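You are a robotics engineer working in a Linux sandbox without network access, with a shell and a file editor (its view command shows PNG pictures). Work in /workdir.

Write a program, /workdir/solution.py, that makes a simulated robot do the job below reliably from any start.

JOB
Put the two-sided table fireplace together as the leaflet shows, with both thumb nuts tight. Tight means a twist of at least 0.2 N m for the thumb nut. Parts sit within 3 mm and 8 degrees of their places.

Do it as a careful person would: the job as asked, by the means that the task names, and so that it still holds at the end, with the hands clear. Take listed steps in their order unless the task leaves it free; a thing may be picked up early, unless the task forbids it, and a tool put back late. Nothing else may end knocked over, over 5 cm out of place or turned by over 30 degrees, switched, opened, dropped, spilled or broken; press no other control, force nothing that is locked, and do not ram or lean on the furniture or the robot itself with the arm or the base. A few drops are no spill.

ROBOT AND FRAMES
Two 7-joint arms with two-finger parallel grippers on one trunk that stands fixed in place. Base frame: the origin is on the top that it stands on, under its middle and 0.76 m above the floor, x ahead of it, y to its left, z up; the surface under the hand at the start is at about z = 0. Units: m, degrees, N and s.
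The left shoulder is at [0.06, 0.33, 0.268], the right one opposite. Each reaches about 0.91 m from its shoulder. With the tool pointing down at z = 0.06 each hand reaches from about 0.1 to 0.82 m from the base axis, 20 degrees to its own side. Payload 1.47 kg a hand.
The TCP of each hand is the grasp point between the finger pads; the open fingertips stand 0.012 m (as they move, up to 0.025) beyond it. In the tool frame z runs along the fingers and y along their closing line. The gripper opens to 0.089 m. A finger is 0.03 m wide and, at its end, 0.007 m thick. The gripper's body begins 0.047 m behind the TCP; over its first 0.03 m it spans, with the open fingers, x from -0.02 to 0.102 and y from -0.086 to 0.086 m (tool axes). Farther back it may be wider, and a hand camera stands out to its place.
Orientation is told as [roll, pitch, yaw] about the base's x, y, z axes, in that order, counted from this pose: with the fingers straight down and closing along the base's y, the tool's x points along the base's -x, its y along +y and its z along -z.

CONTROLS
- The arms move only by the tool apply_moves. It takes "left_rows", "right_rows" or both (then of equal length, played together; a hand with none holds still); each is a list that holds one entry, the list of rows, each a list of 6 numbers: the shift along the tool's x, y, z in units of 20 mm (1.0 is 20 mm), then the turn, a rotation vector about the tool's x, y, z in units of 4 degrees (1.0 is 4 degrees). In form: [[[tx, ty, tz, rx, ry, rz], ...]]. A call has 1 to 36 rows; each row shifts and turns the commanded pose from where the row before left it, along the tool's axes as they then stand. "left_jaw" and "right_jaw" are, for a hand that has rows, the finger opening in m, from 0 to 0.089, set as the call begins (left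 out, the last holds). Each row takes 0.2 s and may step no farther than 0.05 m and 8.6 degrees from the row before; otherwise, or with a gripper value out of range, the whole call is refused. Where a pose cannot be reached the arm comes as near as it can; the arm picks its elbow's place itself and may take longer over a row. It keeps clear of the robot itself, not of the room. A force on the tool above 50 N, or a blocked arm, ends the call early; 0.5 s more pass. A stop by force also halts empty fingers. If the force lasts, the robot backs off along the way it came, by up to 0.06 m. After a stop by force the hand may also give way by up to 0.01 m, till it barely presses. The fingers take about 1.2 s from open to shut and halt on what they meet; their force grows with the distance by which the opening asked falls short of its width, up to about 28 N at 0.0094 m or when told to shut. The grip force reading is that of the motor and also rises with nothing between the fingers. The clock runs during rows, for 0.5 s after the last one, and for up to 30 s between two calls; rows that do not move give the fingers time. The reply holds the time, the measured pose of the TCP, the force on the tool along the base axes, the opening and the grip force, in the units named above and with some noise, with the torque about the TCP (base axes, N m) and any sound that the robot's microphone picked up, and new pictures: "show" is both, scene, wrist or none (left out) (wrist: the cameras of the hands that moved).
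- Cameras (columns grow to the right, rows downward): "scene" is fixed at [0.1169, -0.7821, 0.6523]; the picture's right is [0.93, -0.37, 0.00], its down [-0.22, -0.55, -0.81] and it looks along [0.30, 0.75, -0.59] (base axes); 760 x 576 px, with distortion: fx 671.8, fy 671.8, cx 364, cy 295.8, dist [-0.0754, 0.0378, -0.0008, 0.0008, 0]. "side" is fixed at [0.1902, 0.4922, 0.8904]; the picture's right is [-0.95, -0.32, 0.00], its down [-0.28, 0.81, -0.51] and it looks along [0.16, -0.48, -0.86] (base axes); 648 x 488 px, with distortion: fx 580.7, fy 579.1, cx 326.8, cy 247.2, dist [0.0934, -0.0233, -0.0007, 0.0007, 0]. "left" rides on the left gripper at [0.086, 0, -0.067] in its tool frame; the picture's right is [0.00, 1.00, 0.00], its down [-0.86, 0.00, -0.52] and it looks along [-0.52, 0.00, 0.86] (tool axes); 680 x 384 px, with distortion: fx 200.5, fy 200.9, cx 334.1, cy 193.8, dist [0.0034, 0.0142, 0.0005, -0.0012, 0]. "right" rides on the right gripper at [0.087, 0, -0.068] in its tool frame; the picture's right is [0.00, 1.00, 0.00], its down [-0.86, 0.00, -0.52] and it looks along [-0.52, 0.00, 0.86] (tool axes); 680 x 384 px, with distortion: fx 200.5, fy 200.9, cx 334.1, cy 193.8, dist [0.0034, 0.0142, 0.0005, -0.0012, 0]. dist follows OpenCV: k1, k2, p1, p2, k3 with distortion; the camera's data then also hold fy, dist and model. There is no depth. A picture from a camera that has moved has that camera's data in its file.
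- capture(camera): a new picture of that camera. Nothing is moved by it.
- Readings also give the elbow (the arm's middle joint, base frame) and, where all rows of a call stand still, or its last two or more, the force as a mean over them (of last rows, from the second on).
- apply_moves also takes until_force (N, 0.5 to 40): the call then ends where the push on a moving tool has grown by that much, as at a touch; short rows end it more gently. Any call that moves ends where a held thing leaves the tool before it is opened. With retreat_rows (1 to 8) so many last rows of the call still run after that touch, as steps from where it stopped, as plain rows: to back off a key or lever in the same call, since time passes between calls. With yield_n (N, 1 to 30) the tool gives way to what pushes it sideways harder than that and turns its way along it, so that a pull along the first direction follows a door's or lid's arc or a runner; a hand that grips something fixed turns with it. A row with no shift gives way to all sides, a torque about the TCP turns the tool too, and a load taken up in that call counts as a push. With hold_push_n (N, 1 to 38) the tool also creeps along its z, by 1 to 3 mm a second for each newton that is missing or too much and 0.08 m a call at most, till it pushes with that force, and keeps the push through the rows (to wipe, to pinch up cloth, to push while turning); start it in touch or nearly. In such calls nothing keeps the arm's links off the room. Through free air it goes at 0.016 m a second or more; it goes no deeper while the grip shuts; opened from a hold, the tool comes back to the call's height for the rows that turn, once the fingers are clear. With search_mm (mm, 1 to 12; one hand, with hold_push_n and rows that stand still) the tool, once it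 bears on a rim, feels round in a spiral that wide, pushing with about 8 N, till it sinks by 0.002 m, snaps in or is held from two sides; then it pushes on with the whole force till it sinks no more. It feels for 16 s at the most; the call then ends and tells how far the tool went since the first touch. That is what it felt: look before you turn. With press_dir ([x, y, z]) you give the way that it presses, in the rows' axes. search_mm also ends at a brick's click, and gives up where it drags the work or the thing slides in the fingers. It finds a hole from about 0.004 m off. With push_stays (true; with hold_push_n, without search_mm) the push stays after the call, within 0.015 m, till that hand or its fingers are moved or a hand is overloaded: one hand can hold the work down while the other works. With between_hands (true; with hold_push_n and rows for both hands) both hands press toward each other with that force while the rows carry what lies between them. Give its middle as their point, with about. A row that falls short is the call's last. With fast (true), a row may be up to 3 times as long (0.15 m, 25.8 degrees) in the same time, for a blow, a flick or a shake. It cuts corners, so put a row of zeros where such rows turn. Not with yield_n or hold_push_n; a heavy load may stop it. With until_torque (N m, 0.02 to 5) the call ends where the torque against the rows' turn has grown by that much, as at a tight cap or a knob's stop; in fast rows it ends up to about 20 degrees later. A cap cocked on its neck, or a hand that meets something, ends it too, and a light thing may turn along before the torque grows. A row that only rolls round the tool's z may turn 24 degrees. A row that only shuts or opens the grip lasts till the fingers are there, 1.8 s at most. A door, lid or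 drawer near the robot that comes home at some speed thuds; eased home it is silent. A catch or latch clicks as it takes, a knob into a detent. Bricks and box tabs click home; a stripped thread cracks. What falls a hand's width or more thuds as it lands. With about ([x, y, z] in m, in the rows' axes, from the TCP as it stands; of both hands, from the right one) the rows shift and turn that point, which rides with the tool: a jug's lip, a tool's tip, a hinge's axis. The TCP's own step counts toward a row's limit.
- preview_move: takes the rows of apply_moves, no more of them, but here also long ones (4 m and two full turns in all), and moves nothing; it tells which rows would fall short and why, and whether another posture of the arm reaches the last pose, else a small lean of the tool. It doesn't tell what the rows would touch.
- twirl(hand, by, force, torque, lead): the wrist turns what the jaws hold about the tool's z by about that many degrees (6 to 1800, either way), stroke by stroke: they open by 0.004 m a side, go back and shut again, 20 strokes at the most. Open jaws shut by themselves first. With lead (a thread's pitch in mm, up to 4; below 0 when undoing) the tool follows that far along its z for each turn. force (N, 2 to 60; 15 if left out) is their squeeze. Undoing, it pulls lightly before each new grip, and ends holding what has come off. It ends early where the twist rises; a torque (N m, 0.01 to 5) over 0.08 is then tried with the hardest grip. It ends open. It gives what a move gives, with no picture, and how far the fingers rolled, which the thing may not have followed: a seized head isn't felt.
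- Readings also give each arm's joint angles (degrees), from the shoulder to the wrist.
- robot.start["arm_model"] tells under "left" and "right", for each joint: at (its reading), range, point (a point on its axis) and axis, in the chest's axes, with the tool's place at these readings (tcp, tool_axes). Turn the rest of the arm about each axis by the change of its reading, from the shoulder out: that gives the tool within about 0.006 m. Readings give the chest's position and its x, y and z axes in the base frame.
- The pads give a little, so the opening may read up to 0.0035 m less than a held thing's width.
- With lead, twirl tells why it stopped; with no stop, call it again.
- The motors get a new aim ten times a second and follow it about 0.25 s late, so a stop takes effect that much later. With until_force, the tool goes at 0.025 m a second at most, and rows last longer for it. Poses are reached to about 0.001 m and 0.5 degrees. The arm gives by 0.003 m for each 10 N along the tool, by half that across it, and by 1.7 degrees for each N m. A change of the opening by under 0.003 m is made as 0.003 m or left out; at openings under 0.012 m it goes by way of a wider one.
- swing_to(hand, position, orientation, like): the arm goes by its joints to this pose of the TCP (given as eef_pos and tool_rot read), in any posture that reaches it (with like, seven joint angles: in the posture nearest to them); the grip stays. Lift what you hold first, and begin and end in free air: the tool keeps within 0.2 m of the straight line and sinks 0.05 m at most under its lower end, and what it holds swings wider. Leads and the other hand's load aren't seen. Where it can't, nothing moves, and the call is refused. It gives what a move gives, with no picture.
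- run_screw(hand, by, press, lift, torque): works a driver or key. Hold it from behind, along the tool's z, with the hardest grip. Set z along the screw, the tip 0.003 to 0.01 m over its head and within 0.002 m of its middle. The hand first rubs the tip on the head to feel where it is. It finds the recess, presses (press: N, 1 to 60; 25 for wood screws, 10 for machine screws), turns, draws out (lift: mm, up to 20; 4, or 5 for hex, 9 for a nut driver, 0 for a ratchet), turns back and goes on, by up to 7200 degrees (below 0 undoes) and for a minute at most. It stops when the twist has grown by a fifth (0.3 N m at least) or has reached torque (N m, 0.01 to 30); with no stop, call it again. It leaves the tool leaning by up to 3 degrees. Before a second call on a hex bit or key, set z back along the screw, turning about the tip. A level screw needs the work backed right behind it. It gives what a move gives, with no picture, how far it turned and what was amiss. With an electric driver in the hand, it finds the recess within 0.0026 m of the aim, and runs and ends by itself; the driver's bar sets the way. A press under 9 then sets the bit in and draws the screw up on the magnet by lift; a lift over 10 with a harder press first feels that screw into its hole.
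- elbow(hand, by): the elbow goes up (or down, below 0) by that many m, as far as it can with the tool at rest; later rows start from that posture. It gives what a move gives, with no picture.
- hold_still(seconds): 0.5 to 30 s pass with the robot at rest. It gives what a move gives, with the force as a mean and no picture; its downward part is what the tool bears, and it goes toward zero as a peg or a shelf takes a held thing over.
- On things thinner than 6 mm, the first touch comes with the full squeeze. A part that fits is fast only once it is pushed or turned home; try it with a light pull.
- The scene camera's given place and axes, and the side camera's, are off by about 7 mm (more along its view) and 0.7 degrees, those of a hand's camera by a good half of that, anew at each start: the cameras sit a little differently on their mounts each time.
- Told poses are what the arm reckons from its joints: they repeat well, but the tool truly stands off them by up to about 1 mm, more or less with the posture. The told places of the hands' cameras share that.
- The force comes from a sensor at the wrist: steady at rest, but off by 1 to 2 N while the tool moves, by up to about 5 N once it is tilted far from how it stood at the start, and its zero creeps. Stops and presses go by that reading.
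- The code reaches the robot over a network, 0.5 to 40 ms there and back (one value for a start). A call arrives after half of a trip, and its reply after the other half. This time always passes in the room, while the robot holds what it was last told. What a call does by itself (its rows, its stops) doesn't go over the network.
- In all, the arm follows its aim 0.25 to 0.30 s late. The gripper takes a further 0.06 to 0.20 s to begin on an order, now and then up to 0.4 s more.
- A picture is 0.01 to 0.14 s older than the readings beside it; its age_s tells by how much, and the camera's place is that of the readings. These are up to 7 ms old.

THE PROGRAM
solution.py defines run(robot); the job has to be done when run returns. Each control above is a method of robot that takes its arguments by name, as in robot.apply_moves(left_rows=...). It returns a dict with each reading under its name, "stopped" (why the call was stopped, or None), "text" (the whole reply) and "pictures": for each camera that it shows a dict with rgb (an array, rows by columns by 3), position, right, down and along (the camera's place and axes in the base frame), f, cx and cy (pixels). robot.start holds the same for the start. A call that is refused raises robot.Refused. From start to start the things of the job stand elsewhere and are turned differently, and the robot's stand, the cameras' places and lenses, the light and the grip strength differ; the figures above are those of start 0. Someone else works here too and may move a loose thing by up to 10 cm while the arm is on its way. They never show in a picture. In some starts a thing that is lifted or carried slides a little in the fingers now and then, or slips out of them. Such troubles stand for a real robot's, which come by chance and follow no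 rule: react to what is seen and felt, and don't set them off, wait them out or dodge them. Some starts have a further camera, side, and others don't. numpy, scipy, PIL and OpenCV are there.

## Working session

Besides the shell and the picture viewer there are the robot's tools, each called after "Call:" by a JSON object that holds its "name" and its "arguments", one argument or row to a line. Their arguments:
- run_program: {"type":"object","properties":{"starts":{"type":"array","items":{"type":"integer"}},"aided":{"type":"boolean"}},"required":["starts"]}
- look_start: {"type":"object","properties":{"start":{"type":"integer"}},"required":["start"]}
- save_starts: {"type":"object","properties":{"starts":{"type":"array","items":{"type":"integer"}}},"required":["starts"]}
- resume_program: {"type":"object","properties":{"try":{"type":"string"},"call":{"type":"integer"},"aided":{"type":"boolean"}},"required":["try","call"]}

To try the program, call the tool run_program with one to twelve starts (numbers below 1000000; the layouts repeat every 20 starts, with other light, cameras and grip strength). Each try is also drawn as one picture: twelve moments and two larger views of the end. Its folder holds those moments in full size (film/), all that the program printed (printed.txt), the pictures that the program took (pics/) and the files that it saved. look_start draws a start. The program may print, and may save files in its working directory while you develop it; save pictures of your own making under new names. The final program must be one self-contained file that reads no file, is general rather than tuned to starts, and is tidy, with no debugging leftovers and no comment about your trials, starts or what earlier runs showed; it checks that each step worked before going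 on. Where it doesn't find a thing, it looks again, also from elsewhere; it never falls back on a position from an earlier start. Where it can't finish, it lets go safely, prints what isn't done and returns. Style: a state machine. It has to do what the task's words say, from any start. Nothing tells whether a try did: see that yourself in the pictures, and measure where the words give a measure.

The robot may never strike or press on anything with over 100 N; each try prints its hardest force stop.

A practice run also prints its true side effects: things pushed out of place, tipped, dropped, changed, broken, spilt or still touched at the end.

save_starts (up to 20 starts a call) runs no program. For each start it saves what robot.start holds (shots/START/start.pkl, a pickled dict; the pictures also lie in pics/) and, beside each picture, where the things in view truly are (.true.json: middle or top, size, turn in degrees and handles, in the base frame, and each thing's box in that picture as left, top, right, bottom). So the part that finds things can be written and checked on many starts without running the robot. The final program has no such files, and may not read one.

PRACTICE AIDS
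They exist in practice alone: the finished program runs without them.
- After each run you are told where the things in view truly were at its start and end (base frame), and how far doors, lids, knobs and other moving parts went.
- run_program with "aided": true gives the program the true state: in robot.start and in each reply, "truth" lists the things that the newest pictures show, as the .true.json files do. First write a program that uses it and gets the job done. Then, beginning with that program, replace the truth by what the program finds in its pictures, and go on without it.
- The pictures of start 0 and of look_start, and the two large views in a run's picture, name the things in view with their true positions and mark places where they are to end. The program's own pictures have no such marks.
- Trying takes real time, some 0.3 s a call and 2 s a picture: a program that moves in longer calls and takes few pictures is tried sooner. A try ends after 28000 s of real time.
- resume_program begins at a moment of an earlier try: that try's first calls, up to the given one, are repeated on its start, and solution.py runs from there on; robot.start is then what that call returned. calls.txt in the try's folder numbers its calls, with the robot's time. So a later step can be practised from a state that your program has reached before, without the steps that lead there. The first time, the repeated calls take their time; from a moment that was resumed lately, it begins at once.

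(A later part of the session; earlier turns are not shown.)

```bash
cd /workdir && cat src/d_arm.py src/e_plan.py
```

```text
# ---------------------------------------------------------------------------------------------
# Moving
# ---------------------------------------------------------------------------------------------

FULL_OPEN = 0.089
UPPER_ARM, FOREARM, WRIST_OFFSET, WRIST_DROP = 0.2977, 0.3512, 0.076, 0.2468


class Trouble(Exception):
    """A step did not work as planned."""


def hand_down(x, y, z, yaw):
    return pose((x, y, z), (0, 0, yaw)) @ DOWN


class Arm:
    """One arm with its gripper and camera. The aim is the pose that it was last told to take."""

    def __init__(self, robot, name):
        self.robot, self.name = robot, name
        self.side = 1 if name == "left" else -1
        self.reading = robot.start
        self.aim = self.tool
        self.optics = Optics()
        model = robot.start["arm_model"][name]
        chest = np.eye(4)
        chest[:3, :3], chest[:3, 3] = np.transpose(robot.start["chest axes"]), robot.start["chest position"]
        self.rest, self.limits = np.array(model["at"]), np.array(model["range"])
        self.points = apply(chest, model["point"])
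        self.axes = unit(np.array(model["axis"]) @ chest[:3, :3].T)
        self.home = np.eye(4)
        self.home[:3, :3], self.home[:3, 3] = np.transpose(model["tool_axes"]), model["tcp"]
        self.home = chest @ self.home

    def read(self, key):
        return np.array(self.reading[f"{self.name}_{key}"])

    @property
    def tool(self):
        turned = Rotation.from_euler("xyz", self.read("tool_rot"), degrees=True)
        return pose(self.read("eef_pos"), turned.as_rotvec(degrees=True)) @ DOWN

    @property
    def opening(self):
        return float(self.read("grip_width"))

    @property
    def load(self):
        return np.array([self.read("ft_force"), self.read("moment")])

    def forward(self, joints):
        """The tool's pose, and a point on each joint's axis with that axis."""
        frame, points, axes = np.eye(4), [], []
        for point, axis, angle in zip(self.points, self.axes, joints - self.rest):
            points.append(apply(frame, point))
            axes.append(frame[:3, :3] @ axis)
            frame = frame @ pose(point, axis * angle) @ pose(-point)
        return frame @ self.home, np.array(points), np.array(axes)

    def posture(self, tool):
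        """The joints that reach a pose with the elbow straight up and room to spare, or None."""
        wrist = tool[:3, 3] - WRIST_DROP * tool[:3, 2] - self.points[0]
        out, up = np.hypot(*wrist[:2]) - WRIST_OFFSET, wrist[2]
        stretch = np.hypot(out, up)
        if out < 0.1 or not 0.13 < stretch < UPPER_ARM + FOREARM - 0.015:
            return None
        upper, fore = (np.degrees(np.arctan2(out, up) + sign * np.arccos((a * a + stretch ** 2 - b * b) / (2 * a * stretch)))
                       for sign, a, b in ((-1, UPPER_ARM, FOREARM), (1, FOREARM, UPPER_ARM)))
        bearing = np.degrees(np.arctan2(wrist[1], wrist[0]))
        roll = (self.side * (yaw_of(tool @ DOWN) - bearing)) % 360 - 180
        joints = np.array([-self.side * bearing, upper - 10.2, 0, fore - upper + 23, 0, 167.2 - fore, roll])
        for _ in range(12):
            reached, points, axes = self.forward(joints)
            miss = np.concatenate([tool[:3, 3] - reached[:3, 3], np.radians(rotvec_of(tool @ inv(reached)))])
            if np.abs(miss).max() < 5e-4:
                joints[6] = wrap(joints[6])
                spare = np.minimum(joints - self.limits[:, 0], self.limits[:, 1] - joints)
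                return joints if (spare > (5, 5, 5, 2.5, 5, 5, 6)).all() and joints[5] > 8 else None
            change = np.hstack([np.cross(axes, reached[:3, 3] - points), axes]).T * (np.arange(7) != 2)
            joints = joints + np.clip(np.degrees(np.linalg.lstsq(change, miss, rcond=None)[0]), -20, 20)
        return None

    def reaches(self, tool, height):
        """Whether the hand can take a pose, clear of the other arm's base, and come down to it from a height."""
        if np.linalg.norm(tool[:2, 3] - self.points[0, :2] * (1, -1)) < 0.2:
            return False
        return self.posture(tool) is not None and self.posture(at_height(tool, height)) is not None

    def call(self, control, **arguments):
        try:
            self.reading = getattr(self.robot, control)(**arguments)
        except self.robot.Refused as refusal:
            raise Trouble(f"the {self.name} arm refused a move: {refusal}") from refusal
        return self.reading.get("stopped")

    def arrived(self, stopped):
        if stopped or distance(self.tool, self.aim) > 0.004:
            self.aim = self.tool
            raise Trouble(f"the {self.name} hand did not get where it was sent ({stopped})")

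    def reckon(self):
        """Count the next move from where the tool is, rather than from where it was sent."""
        self.aim = pose((self.tool - self.aim)[:3, 3]) @ self.aim

    def swing(self, tool):
        """Go through free air by the joints, ending with the elbow up."""
        joints = self.posture(tool)
        if joints is None:
            raise Trouble(f"a pose is out of the {self.name} arm's reach")
        angles = Rotation.from_matrix((tool @ DOWN)[:3, :3]).as_euler("xyz", degrees=True)
        stopped = self.call("swing_to", hand=self.name, position=tool[:3, 3].tolist(), orientation=angles.tolist(),
                            like=joints.tolist())
        self.aim = tool
        self.arrived(stopped)

    def send(self, goals, step=0.04, jaw=None, still=0, **options):
        """Play straight rows through the goals in one call; returns why it stopped early, or None."""
        rows, start = [], self.aim
        for goal in goals:
            way, spin = goal[:3, 3] - start[:3, 3], rotvec_of(inv(start) @ goal)
            count = int(max(1, np.ceil(np.linalg.norm(way) / step), np.ceil(np.linalg.norm(spin) / 8)))
            for i in range(count):
                axes = (start @ pose(rotvec=spin * i / count))[:3, :3]
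                rows.append([*(way @ axes / count / 0.02), *(spin / count / 4)])
            start = goal
        options[f"{self.name}_rows"] = [np.round(rows + [[0] * 6] * still, 6).tolist()]
        if jaw is not None:
            options[f"{self.name}_jaw"] = float(np.clip(jaw, 0, FULL_OPEN))
        stopped = self.call("apply_moves", **options)
        self.aim = start
        return stopped

    def move(self, *goals, **options):
        self.arrived(self.send(goals, **options))

    def feel(self, goal, force, step=0.004):
        """Move in a straight line until something resists; tells whether it did."""
        turning = np.linalg.norm(rotvec_of(inv(self.aim) @ goal)) > 1
        stopped = self.send([goal], max(step, distance(self.aim, goal) / 35), until_force=force)
        if stopped and "as much as was asked" in stopped:
            self.aim = self.tool if turning else goal
            self.reckon()
            return True
        self.arrived(stopped)
        return False

    def ease(self, goal):
        """Move near other things, slowly enough to stop at an unforeseen touch."""
        if self.feel(goal, 4):
            raise Trouble(f"the {self.name} hand met something on its way")

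    def search(self, width):
        """Press on a rim and feel round for the hole."""
        self.send([self.aim], hold_push_n=8, search_mm=1000 * width)
        self.aim = self.tool

    def give_way(self, tare):
        """Shift and turn with the sideways load that has grown since the tare."""
        force, moment = (self.load - tare) * (1, 1, 0)
        spin = np.clip(3 * moment, -1, 1) @ self.aim[:3, :3]
        self.move(pose(np.clip(0.00025 * force, -0.001, 0.001)) @ self.aim @ pose(rotvec=spin))

    def grip(self, opening):
        self.move(self.aim, jaw=opening)

    def rise(self, z, **options):
        if self.aim[2, 3] < z - 0.002:
            self.move(at_height(self.aim, z), **options)

    def travel(self, tool, height):
        """Go up to a safe height, across, and down to a pose."""
        self.rise(height)
        above = at_height(tool, max(height, tool[2, 3]))
        self.swing(above)
        if above[2, 3] > tool[2, 3]:
            self.ease(tool)

    def look(self):
        """A picture taken at rest."""
        self.call("hold_still", seconds=0.5)
        return View(self.robot.capture(camera=self.name)["pictures"][self.name], self.tool, self.opening, self.optics)


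# ---------------------------------------------------------------------------------------------
# The leaflet's steps, and how to take hold of their parts
# ---------------------------------------------------------------------------------------------

Step = namedtuple("Step", "kind base place entry gate")
Grasp = namedtuple("Grasp", "hold take width cost")
Plan = namedtuple("Plan", "arm part grasp opening cost step spin", defaults=(None, 0))
NO_PLAN = Plan(None, None, None, 0, np.inf)

# Long parts that go into a slot enter with one corner first; this is their half length.
CORNER_FIRST = {"burner": 0.055, "glass pane": 0.07}


def step(kind, base, place, entry, gate=None):
    """A part's pose on the thing it goes on, and how far above that it first overlaps and first fits tightly."""
    return Step(kind, base, place, entry - place[2, 3], (gate or entry) - place[2, 3])


def leaflet():
    steps = [step("burner", "plinth", shift(z=POCKET_FLOOR), PLINTH_TOP),
             step("brown log", "burner", shift(z=BURNER_TOP), PIN_TOP),
             step("white log", "burner", shift(z=BURNER_TOP + LOG_HEIGHT), PIN_TOP)]
    for level, stone in enumerate(("sandstone block", "slate block", "sandstone block")):
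        steps += [step(stone, "plinth", pose((x, 0, PLINTH_TOP + level * BLOCK_HEIGHT), (0, 0, 90)), STUD_TOP, POST_TOP)
                  for x in (POST_X, -POST_X)]
    steps += [step("glass pane", "plinth", shift(y=y, z=SLOT_FLOOR), PLINTH_TOP) for y in (SLOT_Y, -SLOT_Y)]
    hood = PLINTH_TOP + 3 * BLOCK_HEIGHT
    steps.append(step("hood", "plinth", shift(z=hood), STUD_TOP))
    return steps + [step("thumb nut", "plinth", shift(x=x, z=hood + HOOD_PLATE), STUD_TOP) for x in (POST_X, -POST_X)]


def set_down(kind, place):
    """A step that is not in the leaflet: stand a part at a place, a pane in its rack."""
    return Step(kind, None, place, *[RACK_HEIGHT * (kind == "glass pane")] * 2)


def grasps(width, yaws, tips, offset=0.0, tilt=0, roll=0, cost=0):
    """Tool poses in a part's frame, by the fingertips' height and offset and the hand's tilt.

    A roll leans the hand sideways for the taking alone: the squeeze then sets the part square to the pads.
    """
    hand = DOWN @ shift(z=-tip_depth(width))
    spots = [turn(z=yaw) @ pose((offset, 0, tips), (0, tilt, 0)) for yaw in yaws]
    return [Grasp(spot @ hand, spot @ turn(x=roll) @ hand, width, cost) for spot in spots]


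def shifted(width, yaws, tips, *offsets):
    """Further grasps, for a part that stands in a tight spot."""
    return [grasp for offset in offsets for grasp in grasps(width, yaws, tips, offset, cost=7)]


def leaning(width, yaws, tips, *offsets):
    """Grasps that only serve to move a part from where an upright hand cannot get at it."""
    return [grasp for offset, tilt, roll in itertools.product(offsets, (0, 15, -15, -23, -31), (0, 8, -8))
            for grasp in grasps(width, yaws, tips + 0.0001 * abs(tilt), offset, tilt, roll, abs(tilt) / 8 + abs(roll) / 2)]


ALONG, ACROSS, ANY = (0, 180), (90, 270), range(0, 360, 20)
BLOCK_GRASPS = (grasps(0.04, ALONG, 0.018) + grasps(0.04, ALONG, 0.018, 0.012, cost=1)
                + grasps(0.04, ALONG, 0.014, 0.016, 15, cost=2) + grasps(0.056, ACROSS, 0.018, cost=1)
                + grasps(0.056, ACROSS, 0.018, 0.008, cost=2) + grasps(0.056, ACROSS, 0.014, 0.016, 15, cost=5)
                + shifted(0.04, ALONG, 0.018, -0.012, 0.02, -0.02) + shifted(0.056, ACROSS, 0.018, -0.012))
LOG_GRASPS = (grasps(0.02, ALONG, 0.005, 0.024) + grasps(0.02, ALONG, 0.006, 0.012, 8, cost=1)
              + grasps(0.02, ALONG, 0.006, -0.016, 6, cost=2) + shifted(0.02, ALONG, 0.005, 0, -0.024, 0.034, -0.034))
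GRASPS = {
    "burner": grasps(0.034, ALONG, 0.02, 0.024) + shifted(0.034, ALONG, 0.02, 0, -0.024, 0.036, -0.036),
    "brown log": LOG_GRASPS,
    "white log": LOG_GRASPS + grasps(0.076, ACROSS, 0.005, cost=8),
    "sandstone block": BLOCK_GRASPS,
    "slate block": BLOCK_GRASPS,
    "glass pane": grasps(0.006, ALONG, PANE_HEIGHT - 0.014),
    "hood": grasps(0.036, ACROSS, 0.032) + grasps(0.036, ALONG, 0.032, cost=2),
    "thumb nut": (grasps(0.026, ANY, 0.006) + grasps(0.026, ANY, 0.006, roll=8, cost=2)
                  + grasps(0.026, ANY, 0.006, roll=-8, cost=2)),
}
BLOCK_RELAY_GRASPS = leaning(0.04, ALONG, 0.017, 0) + leaning(0.056, ACROSS, 0.017, 0)
RELAY_GRASPS = {
    "burner": leaning(0.034, ALONG, 0.018, 0, 0.025, -0.025),
    "brown log": leaning(0.02, ALONG, 0.006, 0, 0.025, -0.025),
    "white log": leaning(0.02, ALONG, 0.006, 0, 0.02, -0.02) + leaning(0.076, ACROSS, 0.006, 0),
    "sandstone block": BLOCK_RELAY_GRASPS,
    "slate block": BLOCK_RELAY_GRASPS,
    "hood": leaning(0.036, ALONG + ACROSS, 0.033, 0),
    "thumb nut": leaning(0.026, range(0, 360, 30), 0.006, 0),
}
RELAY_COST = 8
RELEASE_GAP = 0.008


def clearance(tool, opening, points):
    """The least distance from the hand to some points as it comes straight down to a pose, up to a centimetre."""
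    boxes, least = hand_boxes(opening), 0.01
    boxes = np.where((boxes[:, 1, 2] < -0.02)[:, None, None], boxes + np.outer((-0.004, 0.004), Y), boxes)
    bounds = np.array([[boxes[:, 0].min(0), boxes[:, 1].max(0)]])
    for height in np.arange(0, 0.16, 0.03):
        local = apply(inv(shift(z=height) @ tool), points)
        near = local[((local > bounds[0, 0] - least) & (local < bounds[0, 1] + least)).all(1)]
        if len(near):
            least = min(least, box_gap(near, boxes).min())
    return least


def tightness(gap):
    return np.inf if gap < 0.0005 else 40 * max(0.0, 1 - gap / 0.005) ** 2


def ceiling_of(things):
    """A height that is clear of some things."""
    return max(thing.solid[:, 2].max() for thing in things) + 0.025


def takings(arms, parts, choices, things):
    """Every workable way to take one of the parts, with its cost. The plinth is the first thing."""
    middle, ceiling = things[0].pose[:3, 3], ceiling_of(things)
    for part in parts:
        around = np.vstack([thing.solid for thing in things if thing is not part])
        for arm, grasp in itertools.product(arms, choices):
            tool = part.pose @ grasp.take
            if not arm.reaches(tool, ceiling + grasp.hold[2, 3]):
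                continue
            tight, gap = min((tightness(min(clearance(tool, grasp.width + gap, around), gap / 2)), gap)
                             for gap in (0.008, 0.012, 0.016))
            outward = tool[:3, 0] @ unit(tool[:3, 3] - middle)
            across = arm.side * (tool[1, 3] - middle[1]) < 0
            if tight < np.inf:
                yield Plan(arm, part, grasp, grasp.width + gap, grasp.cost + tight + 2 * max(outward, 0) + 3 * across)


def cheapest(*plans):
    return min(plans, key=lambda plan: plan.cost)


def bring(options, step, target, things):
    """Of some ways to take a part, the one that best brings it to a step's target."""
    everything, ceiling = np.vstack([thing.solid for thing in things]), ceiling_of(things)
    best = NO_PLAN
    for plan in sorted(options, key=lambda option: option.cost):
        arm, part, grasp = plan[:3]
        spins, roll = ((0, 180), 0) if part.shape.period else (range(0, 360, 40), -100)
        for spin in spins if plan.cost < best.cost else ():
            tool = target @ turn(z=spin) @ grasp.hold
            if arm.reaches(tool, ceiling + grasp.hold[2, 3]):
                cost = plan.cost + tightness(clearance(tool, grasp.width + RELEASE_GAP, everything))
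                cost += abs(arm.posture(tool)[6] - roll) / 180
                best = cheapest(best, plan._replace(cost=cost, step=step, spin=spin))
    return best


def likeliest(misses, lengthwise):
    """The sideways offset that most likely lets a part in, given where it was stopped and how a bevel pushed it."""
    scale = np.array([lengthwise, 1, 0])
    spots = patch(span(0.005 * lengthwise, 1 + 50 * lengthwise), span(0.005, 51), [0])
    belief = (1 + (spots ** 2).sum(1) / 0.0013 ** 2) ** -2
    for spot, push in misses:
        away = (spots - spot) * scale
        belief *= 1 - 0.8 * np.exp(-(away ** 2).sum(1) / 0.0006 ** 2)
        belief *= 0.03 + 1 / (1 + np.exp(-np.clip(away @ push / 0.0003, -20, 20)))
    return spots[cv2.GaussianBlur(belief.reshape(-1, 51), (0, 0), 1.5).argmax()]
```

```bash
cd /workdir && cat src/f_job.py src/g_run.py
```

```text
# ---------------------------------------------------------------------------------------------
# The job
# ---------------------------------------------------------------------------------------------

# Where a hand looks from: its camera's place ahead of and to its own side of the plinth, its height and yaw.
PLINTH_VIEWS = ((-0.06, -0.05, 0.21, 10), (0.0, -0.1, 0.3, 90), (0.07, 0.07, 0.21, 180))
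LOOKOUTS = (((-0.04, 0.15, 0.26, 90), (0.08, 0.26, 0.26, 180)),
            ((-0.1, 0.0, 0.24, 10), (-0.02, 0.06, 0.24, 170)),
            ((0.0, 0.28, 0.3, 90), (0.0, 0.3, 0.3, 0)))
CAMERA_X = 0.086
CORNER_TILT, CORNER_INSET = 5, 0.004
TIGHTENING_TORQUE = 0.35
MOST_DETOURS = 10


class Job:
    """The state machine. Each state is a method that returns the next one."""

    def __init__(self, robot):
        self.robot = robot
        self.arms = [Arm(robot, "left"), Arm(robot, "right")]
        self.steps = leaflet()
        self.plinth = None
        self.calibrated, self.parked = set(), set()
        self.loose, self.placed, self.racks = [], [], []
        self.doubted, self.vacated = [], []
        self.plan = self.hold = self.tare = None
        self.misses = []
        self.slack_nut = False
        self.setbacks, self.detours = Counter(), 0

    def run(self):
        state = self.find_plinth
        while state:
            state = self.attempt(state)

    def attempt(self, state):
        try:
            return state()
        except Trouble as trouble:
            print(f"{state.__name__}: {trouble}")
            if state == self.give_up:
                return self.report
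            self.detours += 1
            if self.plan:
                self.setbacks.update([self.plan.arm, (self.plan.arm, id(self.plan.grasp))])
            return self.recover if self.detours <= MOST_DETOURS else self.give_up

    # What is known

    @property
    def step(self):
        return self.plan.step

    @property
    def assembly(self):
        return [self.plinth] + self.placed

    @property
    def scenery(self):
        """The things that may hide others."""
        return self.assembly + self.loose

    @property
    def things(self):
        return self.scenery + self.racks

    @property
    def ceiling(self):
        held = self.plan.part if self.hold is not None else None
        return ceiling_of([thing for thing in self.things if thing is not held])

    def member(self, kind):
        return next((thing for thing in self.assembly if thing.kind == kind), None)

    def place_of(self, step):
        return self.member(step.base).pose @ step.place if step.base else step.place

    @property
    def seat(self):
        """Where the part at hand is to end."""
        return self.place_of(self.step) @ turn(z=self.plan.spin)

    @property
    def corner(self):
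        """The point of the part at hand that enters first."""
        return -np.sign(self.hold[0, 0]) * CORNER_FIRST.get(self.step.kind, 0) * X

    def poised(self, offset, tilted=False, yaw=0):
        """The tool pose that holds the part with its corner at an offset from its seat."""
        tilt = tilted * CORNER_TILT * np.sign(self.corner[0])
        return self.seat @ pose(self.corner + offset, (0, tilt, yaw)) @ pose(-self.corner) @ self.hold

    def offset(self, tool):
        return apply(inv(self.seat) @ tool @ inv(self.hold), self.corner) - self.corner

    def missing(self):
        return Counter(step.kind for step in self.steps) - Counter(thing.kind for thing in self.placed + self.loose)

    # Planning

    def options(self, parts, choices, things):
        """The ways to take one of the parts; an arm and a grasp cost more after a setback."""
        return [plan._replace(cost=plan.cost + 3 * self.setbacks[plan.arm] + 5 * self.setbacks[plan.arm, id(plan.grasp)])
                for plan in takings(self.arms, parts, choices, things)]

    def plan_direct(self, parts, step, things):
        return bring(self.options(parts, GRASPS[step.kind], things), step, self.place_of(step), things)

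    def plan_relay(self, parts, things, step=None):
        """Plan to move one of the parts to a free place; with a step, to one from which it can go on to its seat."""
        kind = parts[0].kind
        options = self.options(parts, GRASPS[kind] + RELAY_GRASPS[kind], things) if kind in RELAY_GRASPS else []
        front = self.plinth.pose[:3, 3] * (1, 1, 0) - 0.14 * X
        places = [pose(front + y * Y, (0, 0, yaw)) for y in (0, 0.08, -0.08) for yaw in (90, 0)]
        places += [thing.pose for thing in self.vacated if thing.kind == kind]
        for place in places if options else ():
            moved = Thing(kind, place)
            if not any(map(moved.crowds, self.things)):
                plan = bring(options, set_down(kind, place), place, things)
                later = [thing for thing in things if thing is not plan.part]
                cost = plan.cost + RELAY_COST + (self.plan_direct([moved], step, later).cost if step else 0)
                if cost < np.inf:
                    return plan._replace(cost=cost)
        return NO_PLAN

    def plan_step(self, parts, step, things):
        plan = self.plan_direct(parts, step, things)
        return plan if plan.cost < RELAY_COST + 2 else cheapest(plan, self.plan_relay(parts, things, step))

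    def plan_room(self, parts, step, neighbour):
        """Plan to move a part that stands in the way of a step's parts."""
        later = self.plan_step(parts, step, [thing for thing in self.things if thing is not neighbour])
        plan = self.plan_relay([neighbour], self.things)
        return plan._replace(cost=plan.cost + min(later.cost, 100))

    # Getting about and looking

    def park(self, arm):
        """Take a hand up and out to its own side."""
        if arm.name not in self.parked:
            bearing = np.arcsin(np.clip((arm.side * self.plinth.pose[1, 3] + 0.2) / 0.33, 0, 0.8))
            x, y = arm.points[0, :2] + 0.33 * np.array([np.cos(bearing), arm.side * np.sin(bearing)])
            arm.travel(hand_down(x, y, 0.42, 90 * arm.side), self.ceiling + 0.05)
            self.parked.add(arm.name)

    def use(self, arm):
        self.park(next(other for other in self.arms if other is not arm))
        self.parked.discard(arm.name)

    def tour(self, arm, stations):
        """Pictures from those of the stations that the hand can reach."""
        self.use(arm)
        views = []
        for ahead, aside, z, yaw in stations:
            eye = self.plinth.pose[:2, 3] + (ahead, arm.side * aside)
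            tool = hand_down(*eye, max(z, self.ceiling + 0.025), arm.side * yaw) @ shift(x=-CAMERA_X)
            if arm.posture(tool) is not None:
                arm.travel(tool, self.ceiling + 0.025)
                views.append(arm.look())
        return views

    def see_assembly(self, view):
        """Fit the assembly to a picture by its topmost large part, and search for it if it is not there."""
        anchor = self.member("hood") or self.plinth
        others = [thing for thing in self.scenery if thing is not anchor]
        seen = Thing(anchor.kind, anchor.pose)
        nudge(seen, view, others, 0.004, swing=1)
        fit(seen, [view], others, LEVEL)
        found = support(seen, [view], others)[0] > SURE
        for frame in () if found else candidates(view, anchor.kind, anchor.pose[2, 3], 3):
            seen.pose = frame @ turn(z=180 * (frame[:3, 0] @ anchor.pose[:3, 0] < 0))
            moved = [Thing(t.kind, seen.pose @ inv(anchor.pose) @ t.pose) for t in self.assembly if t is not anchor]
            nudge(seen, view, moved + self.loose, 0.005, swing=2)
            fit(seen, [view], moved + self.loose, LEVEL)
            found = support(seen, [view], moved + self.loose)[0] > 0.55
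            if found:
                break
        if found:
            change = seen.pose @ inv(anchor.pose)
            for thing in self.assembly:
                thing.pose = change @ thing.pose
        return found

    def see_held(self, view):
        part = self.plan.part
        mark, frame = fit_held(part.kind, view, self.hold)
        if mark < SURE:
            raise Trouble(f"the {part.kind} is not seen in the hand")
        part.pose, self.hold = frame, inv(frame) @ view.tool

    def shows(self, view, thing):
        """Whether a picture shows a thing where it is thought to be."""
        seen, others = Thing(thing.kind, thing.pose), [other for other in self.scenery if other is not thing]
        nudge(seen, view, others, 0.004)
        fit(seen, [view], others, LEVEL)
        return distance(seen.pose, thing.pose) < 0.007 and support(seen, [view], others)[0] > SURE

    # States: finding things

    def find_plinth(self):
        """Find the plinth roughly, in the first pictures or else from above the table."""
        for ahead in (None, 0.3, 0.4, 0.5):
            found = []
            for arm in self.arms:
                if ahead:
                    arm.travel(hand_down(ahead, 0.15 * arm.side, 0.36, 0), 0.3)
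                view = arm.look()
                found.append(spot_plinth(view, candidates(view, "plinth", 0, 3)))
            mark, seen = max(found, key=lambda guess: guess[0])
            if mark > 0.55:
                self.plinth = Thing("plinth", upright(seen.pose, 0) @ turn(z=180 * (seen.pose[0, 1] < 0)))
                return self.learn_optics
        raise Trouble("the plinth is not found")

    def learn_optics(self):
        for arm in self.arms:
            if arm.name not in self.calibrated:
                aside = 0.02 * self.detours * np.array([0, -1, 0.5, 0])
                arm.optics = Optics()
                views = self.tour(arm, PLINTH_VIEWS + aside)
                if len(views) < 2 or not calibrate(views, self.plinth):
                    raise Trouble("the plinth is not seen clearly")
                self.calibrated.add(arm.name)
        return self.survey

    def survey(self):
        """Find the loose parts afresh, looking from more places as long as some are missing."""
        wanted = Counter(step.kind for step in self.steps[len(self.placed):])
        known, found = list(self.loose), []
        for stations in LOOKOUTS:
            for arm in sorted(self.arms, key=lambda arm: arm.name in self.parked):
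                views = self.tour(arm, stations)
                for kind, count in wanted.items() if views else ():
                    hints = [thing.pose for thing in known if thing.kind == kind]
                    found += guesses(kind, views, self.assembly, count + 3, hints)
            found = [guess for guess in found if not any(guess[0].resembles(thing) for thing in self.doubted)]
            self.loose = pick_out(found, wanted, self.assembly)
            if not self.missing():
                break
        self.doubted = []
        self.racks += [Thing("rack", thing.pose) for thing in self.loose if thing.kind == "glass pane"]
        return self.choose

    # States: taking a part

    def choose(self):
        """Plan the leaflet's next step, or else a move that makes it possible."""
        if len(self.placed) == len(self.steps):
            return self.finish
        step, self.plan = self.steps[len(self.placed)], None
        parts = [thing for thing in self.loose if thing.kind == step.kind]
        if not parts:
            raise Trouble(f"no {step.kind} is found")
        plan = self.plan_step(parts, step, self.things)
        for thing in self.loose:
            if plan.cost > RELAY_COST + 2 and thing not in parts and any(map(thing.crowds, parts)):
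                plan = cheapest(plan, self.plan_room(parts, step, thing))
        if plan.cost == np.inf:
            raise Trouble(f"no way to take the {step.kind} is clear")
        self.plan = plan
        return self.approach

    def approach(self):
        """Look at the part from above and from close by, with the fingers opened for it."""
        arm, part, grasp, opening = self.plan[:4]
        self.use(arm)
        arm.travel(at_height(part.pose @ grasp.take, self.ceiling + 0.025), self.ceiling + 0.025)
        views = [arm.look()]
        nudge(part, views[0], self.scenery, 0.006, swing=3)
        self.confirm(views)
        take = part.pose @ grasp.take
        arm.move(at_height(take, arm.aim[2, 3]), jaw=opening)
        arm.ease(at_height(take, part.solid[:, 2].max() + 0.012 + tip_depth(opening)))
        self.confirm(views + [arm.look()])
        return self.grasp

    def confirm(self, views):
        part = self.plan.part
        fit(part, views, self.scenery, RESTING)
        if len(views) > 1 and part.pose[2, 3] < TRAY_FLOOR + 0.003:
            floor = TRAY_FLOOR * (part.pose[2, 3] > 0.0015)
            fit(part, views, self.scenery, LEVEL, prior=upright(part.pose, floor))
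        if support(part, views[-1:], self.scenery)[0] < SURE:
            self.doubted.append(part)
            raise Trouble(f"the {part.kind} is not where it was seen")

    def grasp(self):
        arm, part, grasp = self.plan[:3]
        take = part.pose @ grasp.take
        arm.move(at_height(take, arm.aim[2, 3]))
        if arm.feel(take, 3, 0.003) and arm.tool[2, 3] > take[2, 3] + 0.003:
            raise Trouble(f"the fingers do not get down to the {part.kind}")
        arm.grip(0)
        if abs(arm.opening - grasp.width + 0.0005) > 0.003:
            raise Trouble(f"the fingers did not close on the {part.kind}")
        self.hold = shift(z=arm.tool[2, 3] - take[2, 3]) @ grasp.hold
        self.vacated.insert(0, Thing(part.kind, upright(part.pose)))
        self.misses = []
        return self.carry

    # States: placing it

    def carry(self):
        """Lift the part and bring it to where the camera sees both it and its seat."""
        arm = self.plan.arm
        height = self.ceiling + self.hold[2, 3]
        if arm.aim[2, 3] < height - 0.02:
            arm.move(shift(z=0.02) @ arm.aim, step=0.005)
        above = at_height(self.seat @ self.hold, height)
        sights = [pose(-back * unit(above[:3, 0] * (1, 1, 0))) @ above for back in (0.06, 0.04, 0.02)]
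        arm.travel(next((sight for sight in sights if arm.posture(sight) is not None), above), height)
        return self.align

    def align(self):
        """Measure the part in the hand and its seat, from aside and again just above the entry."""
        arm, step = self.plan.arm, self.step
        views = [arm.look()]
        self.see_held(views[0])
        if step.base:
            if not self.see_assembly(views[0]):
                raise Trouble("the assembly is not where it was seen")
            fit(self.member(step.base), views, self.scenery, LEVEL)
        around = np.vstack([thing.solid for thing in self.things if thing is not self.plan.part])
        if step.base and clearance(self.poised(0), arm.opening, around) < -0.002:
            raise Trouble(f"the {step.kind} sits badly in the hand")
        arm.move(at_height(self.poised(0), arm.aim[2, 3]), step=0.02)
        arm.ease(self.poised((step.entry + 0.01) * Z))
        views.append(arm.look())
        self.see_held(views[1])
        if step.base:
            fit(self.member(step.base), views, self.scenery, LEVEL)
        self.tare = arm.load
        if not step.gate:
            return self.lower
        return self.start_thread if step.kind == "thumb nut" else self.enter

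    def enter(self):
        """Dab at the likeliest spots until the part slips in."""
        arm, step, back = self.plan.arm, self.step, inv(self.seat)
        inset = -CORNER_INSET * np.sign(self.corner)
        level, margin = step.gate, 0.006
        arm.move(self.poised(inset + (step.entry + 0.01) * Z, True))
        if step.entry > step.gate:
            arm.ease(self.poised((level + margin) * Z))
        for _ in range(12):
            spot = inset + likeliest([(apply(back, at), back[:3, :3] @ push) for at, push in self.misses], not inset.any())
            above = self.poised(spot + (level + margin) * Z, True)
            arm.reckon()
            arm.move(at_height(arm.aim, above[2, 3]), above)
            tare = arm.load
            if not arm.feel(self.poised(spot + (level - 0.005) * Z, True), 1.5, 0.0006):
                return self.level_off if inset.any() else self.lower
            touch = self.offset(arm.tool)
            arm.move(shift(z=-0.001) @ arm.aim, still=2)
            self.misses.append((apply(self.seat, touch), (arm.load - tare)[0]))
            level, margin = max(touch[2], step.gate - 0.002), 0.002
        raise Trouble(f"the {step.kind} does not go in")

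    def level_off(self):
        """With one corner in the slot, slide to the slot's end and let the other corner down."""
        arm = self.plan.arm
        along = np.sign(self.corner)
        for force in (1, 1.5, 2.5, 3.5):
            arm.feel(self.poised(self.offset(arm.aim) + 0.01 * along, True), force, 0.0005)
            corner = self.offset(arm.aim)
            arm.feel(self.poised(corner - 0.0003 * along - 0.002 * Z), 3, 0.001)
            far_corner = apply(inv(self.seat) @ arm.tool @ inv(self.hold), -self.corner)
            if far_corner[2] < self.step.gate - 0.004:
                arm.move(self.poised(self.offset(arm.aim) - 0.0002 * along))
                return self.lower
            arm.move(self.poised(corner, True))
            arm.give_way(self.tare)
        raise Trouble(f"the {self.step.kind} does not go in at both ends")

    def lower(self):
        """Take the part down until it rests on its seat, giving way where it binds."""
        arm = self.plan.arm
        seat, stops = self.poised(0)[2, 3], [np.inf] * 5
        while len(stops) < 25:
            force = min(1.5 * len(stops) - 4.5, 10)
            near = arm.aim[2, 3] < seat + 0.006
            if near or not arm.feel(at_height(arm.aim, seat + 0.004), force, 0.003):
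                if not arm.feel(at_height(arm.aim, seat - 0.009), force, 0.001):
                    raise Trouble(f"the {self.step.kind} meets no seat")
            short = arm.tool[2, 3] - seat
            if short < 0.0015 or stops[-2] - 0.0005 < short < 0.005:
                return self.release
            if short > stops[-5] - 0.001:
                break
            stops.append(short)
            arm.give_way(self.tare)
        raise Trouble(f"the {self.step.kind} binds on its way down")

    def start_thread(self):
        """Press the nut onto its stud, feeling round if need be, until a light pull shows that the thread has taken."""
        arm = self.plan.arm
        for width in (0, 0.004, 0.007):
            arm.reckon()
            arm.move(at_height(self.poised(0), arm.aim[2, 3]))
            if not arm.feel(self.poised((self.step.gate - 0.005) * Z), 2 if width else 6, 0.0006):
                break
            if width:
                arm.search(width)
            if arm.feel(shift(z=0.006) @ arm.aim, 5, 0.0005):
                return self.release
        raise Trouble("the thumb nut does not take the thread")

    def release(self):
        arm, part, grasp = self.plan[:3]
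        arm.grip(grasp.width + RELEASE_GAP)
        threaded = self.step.base and part.kind == "thumb nut"
        part.pose, self.hold = self.seat, None
        if self.step.base:
            self.loose.remove(part)
            self.placed.append(part)
        if threaded:
            self.slack_nut = True
            return self.tighten
        return self.verify

    def tighten(self):
        """Run the nut down its stud and tighten it."""
        arm, nut = self.plan.arm, self.plan.part
        for _ in range(6):
            grip = at_height(upright(arm.aim @ DOWN), 0) @ DOWN
            grip[:3, 3] = nut.pose[:3, 3] + (self.plan.grasp.hold[2, 3] + 0.003) * Z
            arm.move(at_height(grip, arm.aim[2, 3]))
            arm.ease(grip)
            stopped = arm.call("twirl", hand=arm.name, by=1800, force=20, torque=TIGHTENING_TORQUE,
                               lead=1000 * THREAD_PITCH)
            arm.aim = arm.tool
            if stopped and "torque asked" in stopped:
                self.slack_nut = False
                return self.verify
        raise Trouble("the thumb nut does not get tight")

    def verify(self):
        """Draw the hand back and see that the part is at its place."""
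        arm, part = self.plan.arm, self.plan.part
        arm.ease(shift(z=0.03) @ arm.aim)
        arm.rise(self.ceiling + 0.025)
        if not self.step.base:
            self.detours += 1
            return self.choose if self.detours <= MOST_DETOURS else self.give_up
        if not self.shows(arm.look(), part) and not any(self.shows(view, part) for view in self.tour(arm, PLINTH_VIEWS)):
            self.placed.remove(part)
            raise Trouble(f"the {part.kind} is not seen at its place")
        self.setbacks, self.detours = Counter(), 0
        return self.choose

    # States: setbacks and the end

    def recover(self):
        """Get the hand clear, then go on from what is still certain."""
        if len(self.calibrated) < len(self.arms):
            return self.find_plinth
        if not self.plan:
            return self.survey
        arm, part, grasp = self.plan[:3]
        if self.hold is not None and arm.opening < grasp.width - 0.004:
            self.hold = None
        if self.hold is None:
            arm.grip(min(arm.opening, grasp.width) + RELEASE_GAP)
        height = self.ceiling + (0.025 if self.hold is None else self.hold[2, 3])
        if arm.aim[2, 3] < height - 0.002 and arm.feel(at_height(arm.aim, height), 12):
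            if self.hold is not None and part.kind == "thumb nut" and np.linalg.norm(self.offset(arm.tool)) < 0.015:
                return self.release
            arm.give_way(np.zeros((2, 3)) if self.tare is None else self.tare)
            raise Trouble("the hand is caught")
        if self.slack_nut:
            return self.tighten
        if self.hold is None:
            return self.survey
        if self.setbacks[arm, id(grasp)] % 3 == 0 and self.step.base:
            self.put_back()
        return self.carry

    def put_back(self):
        self.plan = self.plan._replace(step=set_down(self.plan.part.kind, self.vacated[0].pose), spin=0)
        self.misses = []

    def give_up(self):
        """Stand a part that is still in the hand on whatever lies under it, and get the hands clear."""
        if self.hold is not None:
            arm = self.plan.arm
            self.put_back()
            self.carry()
            arm.move(at_height(self.poised(0), arm.aim[2, 3]))
            arm.feel(self.poised(-0.01 * Z), 3)
            self.release()
        return self.finish if self.plinth else self.report

    def finish(self):
        for arm in self.arms:
            self.park(arm)
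        return self.report

    def report(self):
        left = [f"place the {step.kind}" for step in self.steps[len(self.placed):]]
        left = ["tighten the thumb nut"] * self.slack_nut + left
        print("Not done: " + ", ".join(left) if left else "The fireplace is put together and both nuts are tight.")


def run(robot):
    Job(robot).run()
```

```bash
cd /workdir && cat x_rec.py x_run.py dl.py lg.py t34.py t36.py
```

```text
# ---- dev recorder
import pickle, time, traceback
class Rec:
    def __init__(s,robot): s.r=robot; s.start=robot.start; s.Refused=robot.Refused; s.log=[]; s.job=None; s.state=''; s.n=0
    def note(s,*a): s.log.append(dict(n=s.n,call='note',state=s.state,step=len(s.job.placed),note=a))
    def __getattr__(s,name):
        def call(**a):
            r=getattr(s.r,name)(**a); s.n+=1; j=s.job
            e=dict(n=s.n,call=name,args=a,state=s.state,step=len(j.placed),reply={k:v for k,v in r.items() if k not in('arm_model','text')})
            if j.hold is not None and j.plan:
                try: e['off']=j.offset(tool_now(r,j.plan.arm.name))
                except Exception: pass
            if name=='capture':
                arm=[x for x in j.arms if x.name==a['camera']][0]
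                e.update(hand=arm.name,tool=arm.tool,opening=arm.opening,mount=arm.optics.mount,grey=arm.optics.grey,hold=j.hold,part=j.plan and j.plan.part.kind,things=[(t.kind,t.pose) for t in j.scenery if t],grasp=j.plan and j.plan.grasp.hold)
            s.log.append(e); return r
        return call
def tool_now(r,h): return pose(r[h+'_eef_pos'],Rotation.from_euler('xyz',r[h+'_tool_rot'],degrees=True).as_rotvec(degrees=True))@DOWN
def mm(T): return np.round(T[:3,3]*1000,1).tolist()+np.round(rotvec_of(T),1).tolist()
def snapshot(j):
    d={k:v for k,v in j.__dict__.items() if k not in('robot','arms','steps','plan','step','setbacks')}
    def enc(v):
        if isinstance(v,Thing): return ('T',v.kind,v.pose)
        if isinstance(v,list): return [enc(x) for x in v]
        if isinstance(v,set): return set(v)
        return v
    return dict(d={k:enc(v) for k,v in d.items()},arms=[(a.optics.mount,a.optics.grey,a.aim) for a in j.arms])
def restore(j,path,n):
    S=pickle.load(open(path,'rb'))[n]
    def dec(v):
        if isinstance(v,tuple) and len(v)==3 and isinstance(v[0],str) and v[0]=='T': return Thing(v[1],v[2])
        if isinstance(v,list): return [dec(x) for x in v]
        return v
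    for k,v in S['d'].items(): setattr(j,k,dec(v))
    j.vacated=[v if isinstance(v,Thing) else Thing('rack',v) for v in j.vacated]
    j.calibrated={'left','right'}
    for a,(m,g,aim) in zip(j.arms,S['arms']): a.optics.mount,a.optics.grey,a.aim=m,g,aim
def drive(robot,cls,resume=None):
    rec=Rec(robot); snaps={}
    if resume:
        rec.start=dict(pickle.load(open('/workdir/shots/0/start.pkl','rb')),**robot.start) if 'arm_model' not in robot.start else robot.start
    j=cls(rec); rec.job=j; state=j.find_plinth
    if resume: restore(j,f'/workdir/runs/{resume[0]}/snaps.pkl',resume[1]); state=j.choose; rec.n=resume[1]
    try:
        while state:
            rec.state=state.__name__
            if rec.state=='choose': snaps[rec.n]=snapshot(j)
            if rec.state=='recover': print(f'  [{rec.n}] step {len(j.placed)}')
            rec.note('state',rec.state,j.plan and (j.plan.arm.name,j.plan.part.kind,j.plan.grasp.hold),j.hold,time.process_time())
            state=j.attempt(state)
    except Exception: print(traceback.format_exc()[-700:])
    pickle.dump(rec.log,open('log.pkl','wb')); pickle.dump(snaps,open('snaps.pkl','wb'))
def run(robot): drive(robot,Job)
"""dev: load src + overlay helpers"""
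import glob,pickle,time,json,sys
for _f in sorted(glob.glob('/workdir/src/[a-w]_*.py')): exec(compile(open(_f).read(),_f,'exec'))
from mont import mont
np.set_printoptions(precision=2,suppress=True,linewidth=200)
def tool_of(r,h):
    T=np.eye(4);T[:3,:3]=Rotation.from_euler('xyz',r[h+'_tool_rot'],degrees=True).as_matrix();T=T@DOWN;T[:3,3]=r[h+'_eef_pos'];return T
def view_of(r,h,mount): return View(r['pictures'][h],tool_of(r,h),r[h+'_grip_width'],mount)
def draw(view,things,k=2,others=None,crop=None,gain=1.0):
    im=cv2.resize(np.clip(view.rgb[:,:,::-1]*gain,0,255).astype('u1'),None,fx=k,fy=k,interpolation=cv2.INTER_CUBIC);px=[]
    for t in things:
        m=view.match(t,things if others is None else others,1.5);ok=m.found*np.exp(-(view.misses(t,m)/1.2)**2)
        for u,o in zip(view.project(apply(t.pose,m.point)),ok):
            px.append(u);cv2.circle(im,tuple(int(x) for x in np.round(((u+.5)*k-.5)*8)),8,(0,255,0) if o>.4 else (0,0,255),-1,cv2.LINE_AA,3)
    if crop and px:
        c=np.clip(((np.min(px,0)+np.max(px,0))/2*k).astype(int),crop//2,np.array(im.shape[1::-1])-crop//2);im=im[c[1]-crop//2:c[1]+crop//2,c[0]-crop//2:c[0]+crop//2]
    return im
def show(T): return np.round(T[:3,3]*1000,1).tolist()+np.round(Rotation.from_matrix(T[:3,:3]).as_euler('xyz',degrees=True),2).tolist()
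NAMES={'fireplace plinth':'plinth','fireplace hood':'hood'}
def true_things(T):
    out=[]
    for t in T:
        k=NAMES.get(t['name'],t['name'])
        if k in SHAPES: out.append(Thing(k,pose((*t['centre'][:2],t['foot_top_z'][0]),(0,0,t['yaw']+90*('block' in k)))))
    return out
def load(run):
    L=pickle.load(open(f'/workdir/runs/{run}/log.pkl','rb')); C=[]
    for e in L:
        if e['call']=='capture':
            o=Optics(); o.mount,o.grey=e['mount'],e['grey']
            e['view']=View(e['reply']['pictures'][e['hand']],e['tool'],e['opening'],o)
            e['T']=[Thing(k,p) for k,p in e['things']]; C.append(e)
    return L,C
def zoom(view,things,others,box,k=4,gain=1.3):
    im=draw(view,things,k,others,None,gain); return im[box[1]*k:box[3]*k,box[0]*k:box[2]*k]
# compact log listing: lg.py run from to
import pickle,sys,numpy as np
np.set_printoptions(precision=1,suppress=True,linewidth=200)
L=pickle.load(open(f'runs/{sys.argv[1]}/log.pkl','rb')); a,b=int(sys.argv[2]),int(sys.argv[3])
for e in L:
    if not a<=e['n']<=b: continue
    if e['call']=='note':
        if e['note'][0]!='state': print('   note',e['note'])
        continue
    A,r=e['args'],e['reply']; h=A.get('hand') or A.get('camera') or ('left' if 'left_rows' in A else 'right')
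    if e['call']=='capture': print(e['n'],e['state'][:7],'capture',h[0]); continue
    rows=np.array(A[h+'_rows'][0]) if h+'_rows' in A else None
    print(e['n'],e['state'][:7],e['call'][:5],h[0],'' if rows is None else f'{len(rows)}r {rows[:,:3].sum(0)*20}',f"uf{A['until_force']}" if 'until_force' in A else '',np.array(r[h+'_eef_pos'])*1e3,np.array(r[h+'_tool_rot']),'F',np.array(r[h+'_ft_force']),'w',round(r[h+'_grip_width']*1e3,1),e['off']*1e3 if 'off' in e else '',(r['stopped'] or '').split(': ')[-1][:30])
# held benchmark: fit_held from the recorded prior and from perturbed priors
exec(open('dl.py').read())
from collections import defaultdict
rng=np.random.default_rng(0); R=defaultdict(list); t0=time.time()
for run in sys.argv[1:]:
    L,C=load(run)
    for e in C:
        if e['state']!='align' or (run=='016_start2' and e['n']>482) or (run=='016_start20' and 130<e['n']<420): continue
        v,k=e['view'],e['part']; m0,P0=fit_held(k,v,e['hold']); H0=inv(P0)@v.tool
        H=H0@turn(y=rng.uniform(-7,7))@shift(rng.uniform(-.004,.004),0,rng.uniform(-.002,.007))
        m1,P1=fit_held(k,v,H); d=inv(H0)@inv(P0)@P1@H0; d0=e['grasp']@inv(H0)
        dp=(inv(v.tool)@P1-inv(v.tool)@P0)[:3,3]*1e3
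        R[k].append((m0,m1,dp[0],dp[1],dp[2],rotvec_of(d)[1]))
        if m0<.55 or abs(dp[0])>2.2 or abs(dp[2])>3 or abs(d0[0,3])>.004: print(run,e['n'],k,np.round(R[k][-1],2),'vs nominal',show(d0))
for k,v in R.items(): v=np.array(v); print(k.ljust(16),len(v),'marks min',v[:,:2].min(0),'mean',v[:,:2].mean(0),'rms',np.sqrt((v[:,2:]**2).mean(0)))
print(time.time()-t0)
exec(open('dl.py').read())
from collections import defaultdict
D=pickle.load(open('v/ins.pkl','rb')); ST=leaflet()
def views_of(d):
    V=[]
    for p,t,o,m,g in d['views']: op=Optics(); op.mount,op.grey=m,g; V.append(View(p,t,o,op))
    return V
def measured(d):
    H=d['hold0']; dx=(inv(d['part']@d['nominal'])@d['grasp'])[:3,3]*(1,0,0)
    return H@pose(dx)
def err(d,H):
    st=ST[d['step']]; place=d['plinth']@(st.place if st.base=='plinth' else shift(z=POCKET_FLOOR)@st.place)
    p=(d['final']@inv(H))[:3,3]-place[:3,3]; ax=unit(d['final'][:3,0]*(1,1,0))
    return np.array([p@ax,p@np.cross(Z,ax),p[2]])*1e3
def fitted(slack,bias=0):
    def f(d):
        H=measured(d)
        for v in d['V']:
            s=Thing(d['kind'],v.tool@inv(H)); P=s.pose; ax=np.abs(H[:3,:3]); sl=np.kron(np.eye(2),ax)@slack
            nudge(s,v,(),ax[:2,:2]@(.004,.0005),.002); fit(s,[v],(),sl,prior=v.tool@inv(measured(d))); H=inv(s.pose)@v.tool
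        return H
    return f
E={'used':lambda d:d['hold'],'blind':measured,'x3 z1.5':fitted((.003,.001,.0015,.05,1,.5)),'x.3 z3':fitted((.0003,.001,.003,.05,1,.5)),'x.1 z3':fitted((.0001,.001,.003,.05,1,.5)),'x.1z3 p.1':fitted((.0001,.001,.003,.05,.1,.5))}
if __name__=='__main__':
    for d in D: d['V']=views_of(d)
    def group(d): return d['kind'].split()[-1]+(' tilt' if lean_of(d['nominal']@DOWN)>3 else '')
    for g in sorted(set(map(group,D))):
        ds=[d for d in D if group(d)==g]; print(g,len(ds),'dabs',[d['dabs'] for d in ds])
        for k,f in E.items():
            e=np.array([err(d,f(d)) for d in ds]); print('   ',k.ljust(10),'mean',e.mean(0),'sd',e.std(0),'max',np.abs(e).max(0))
```

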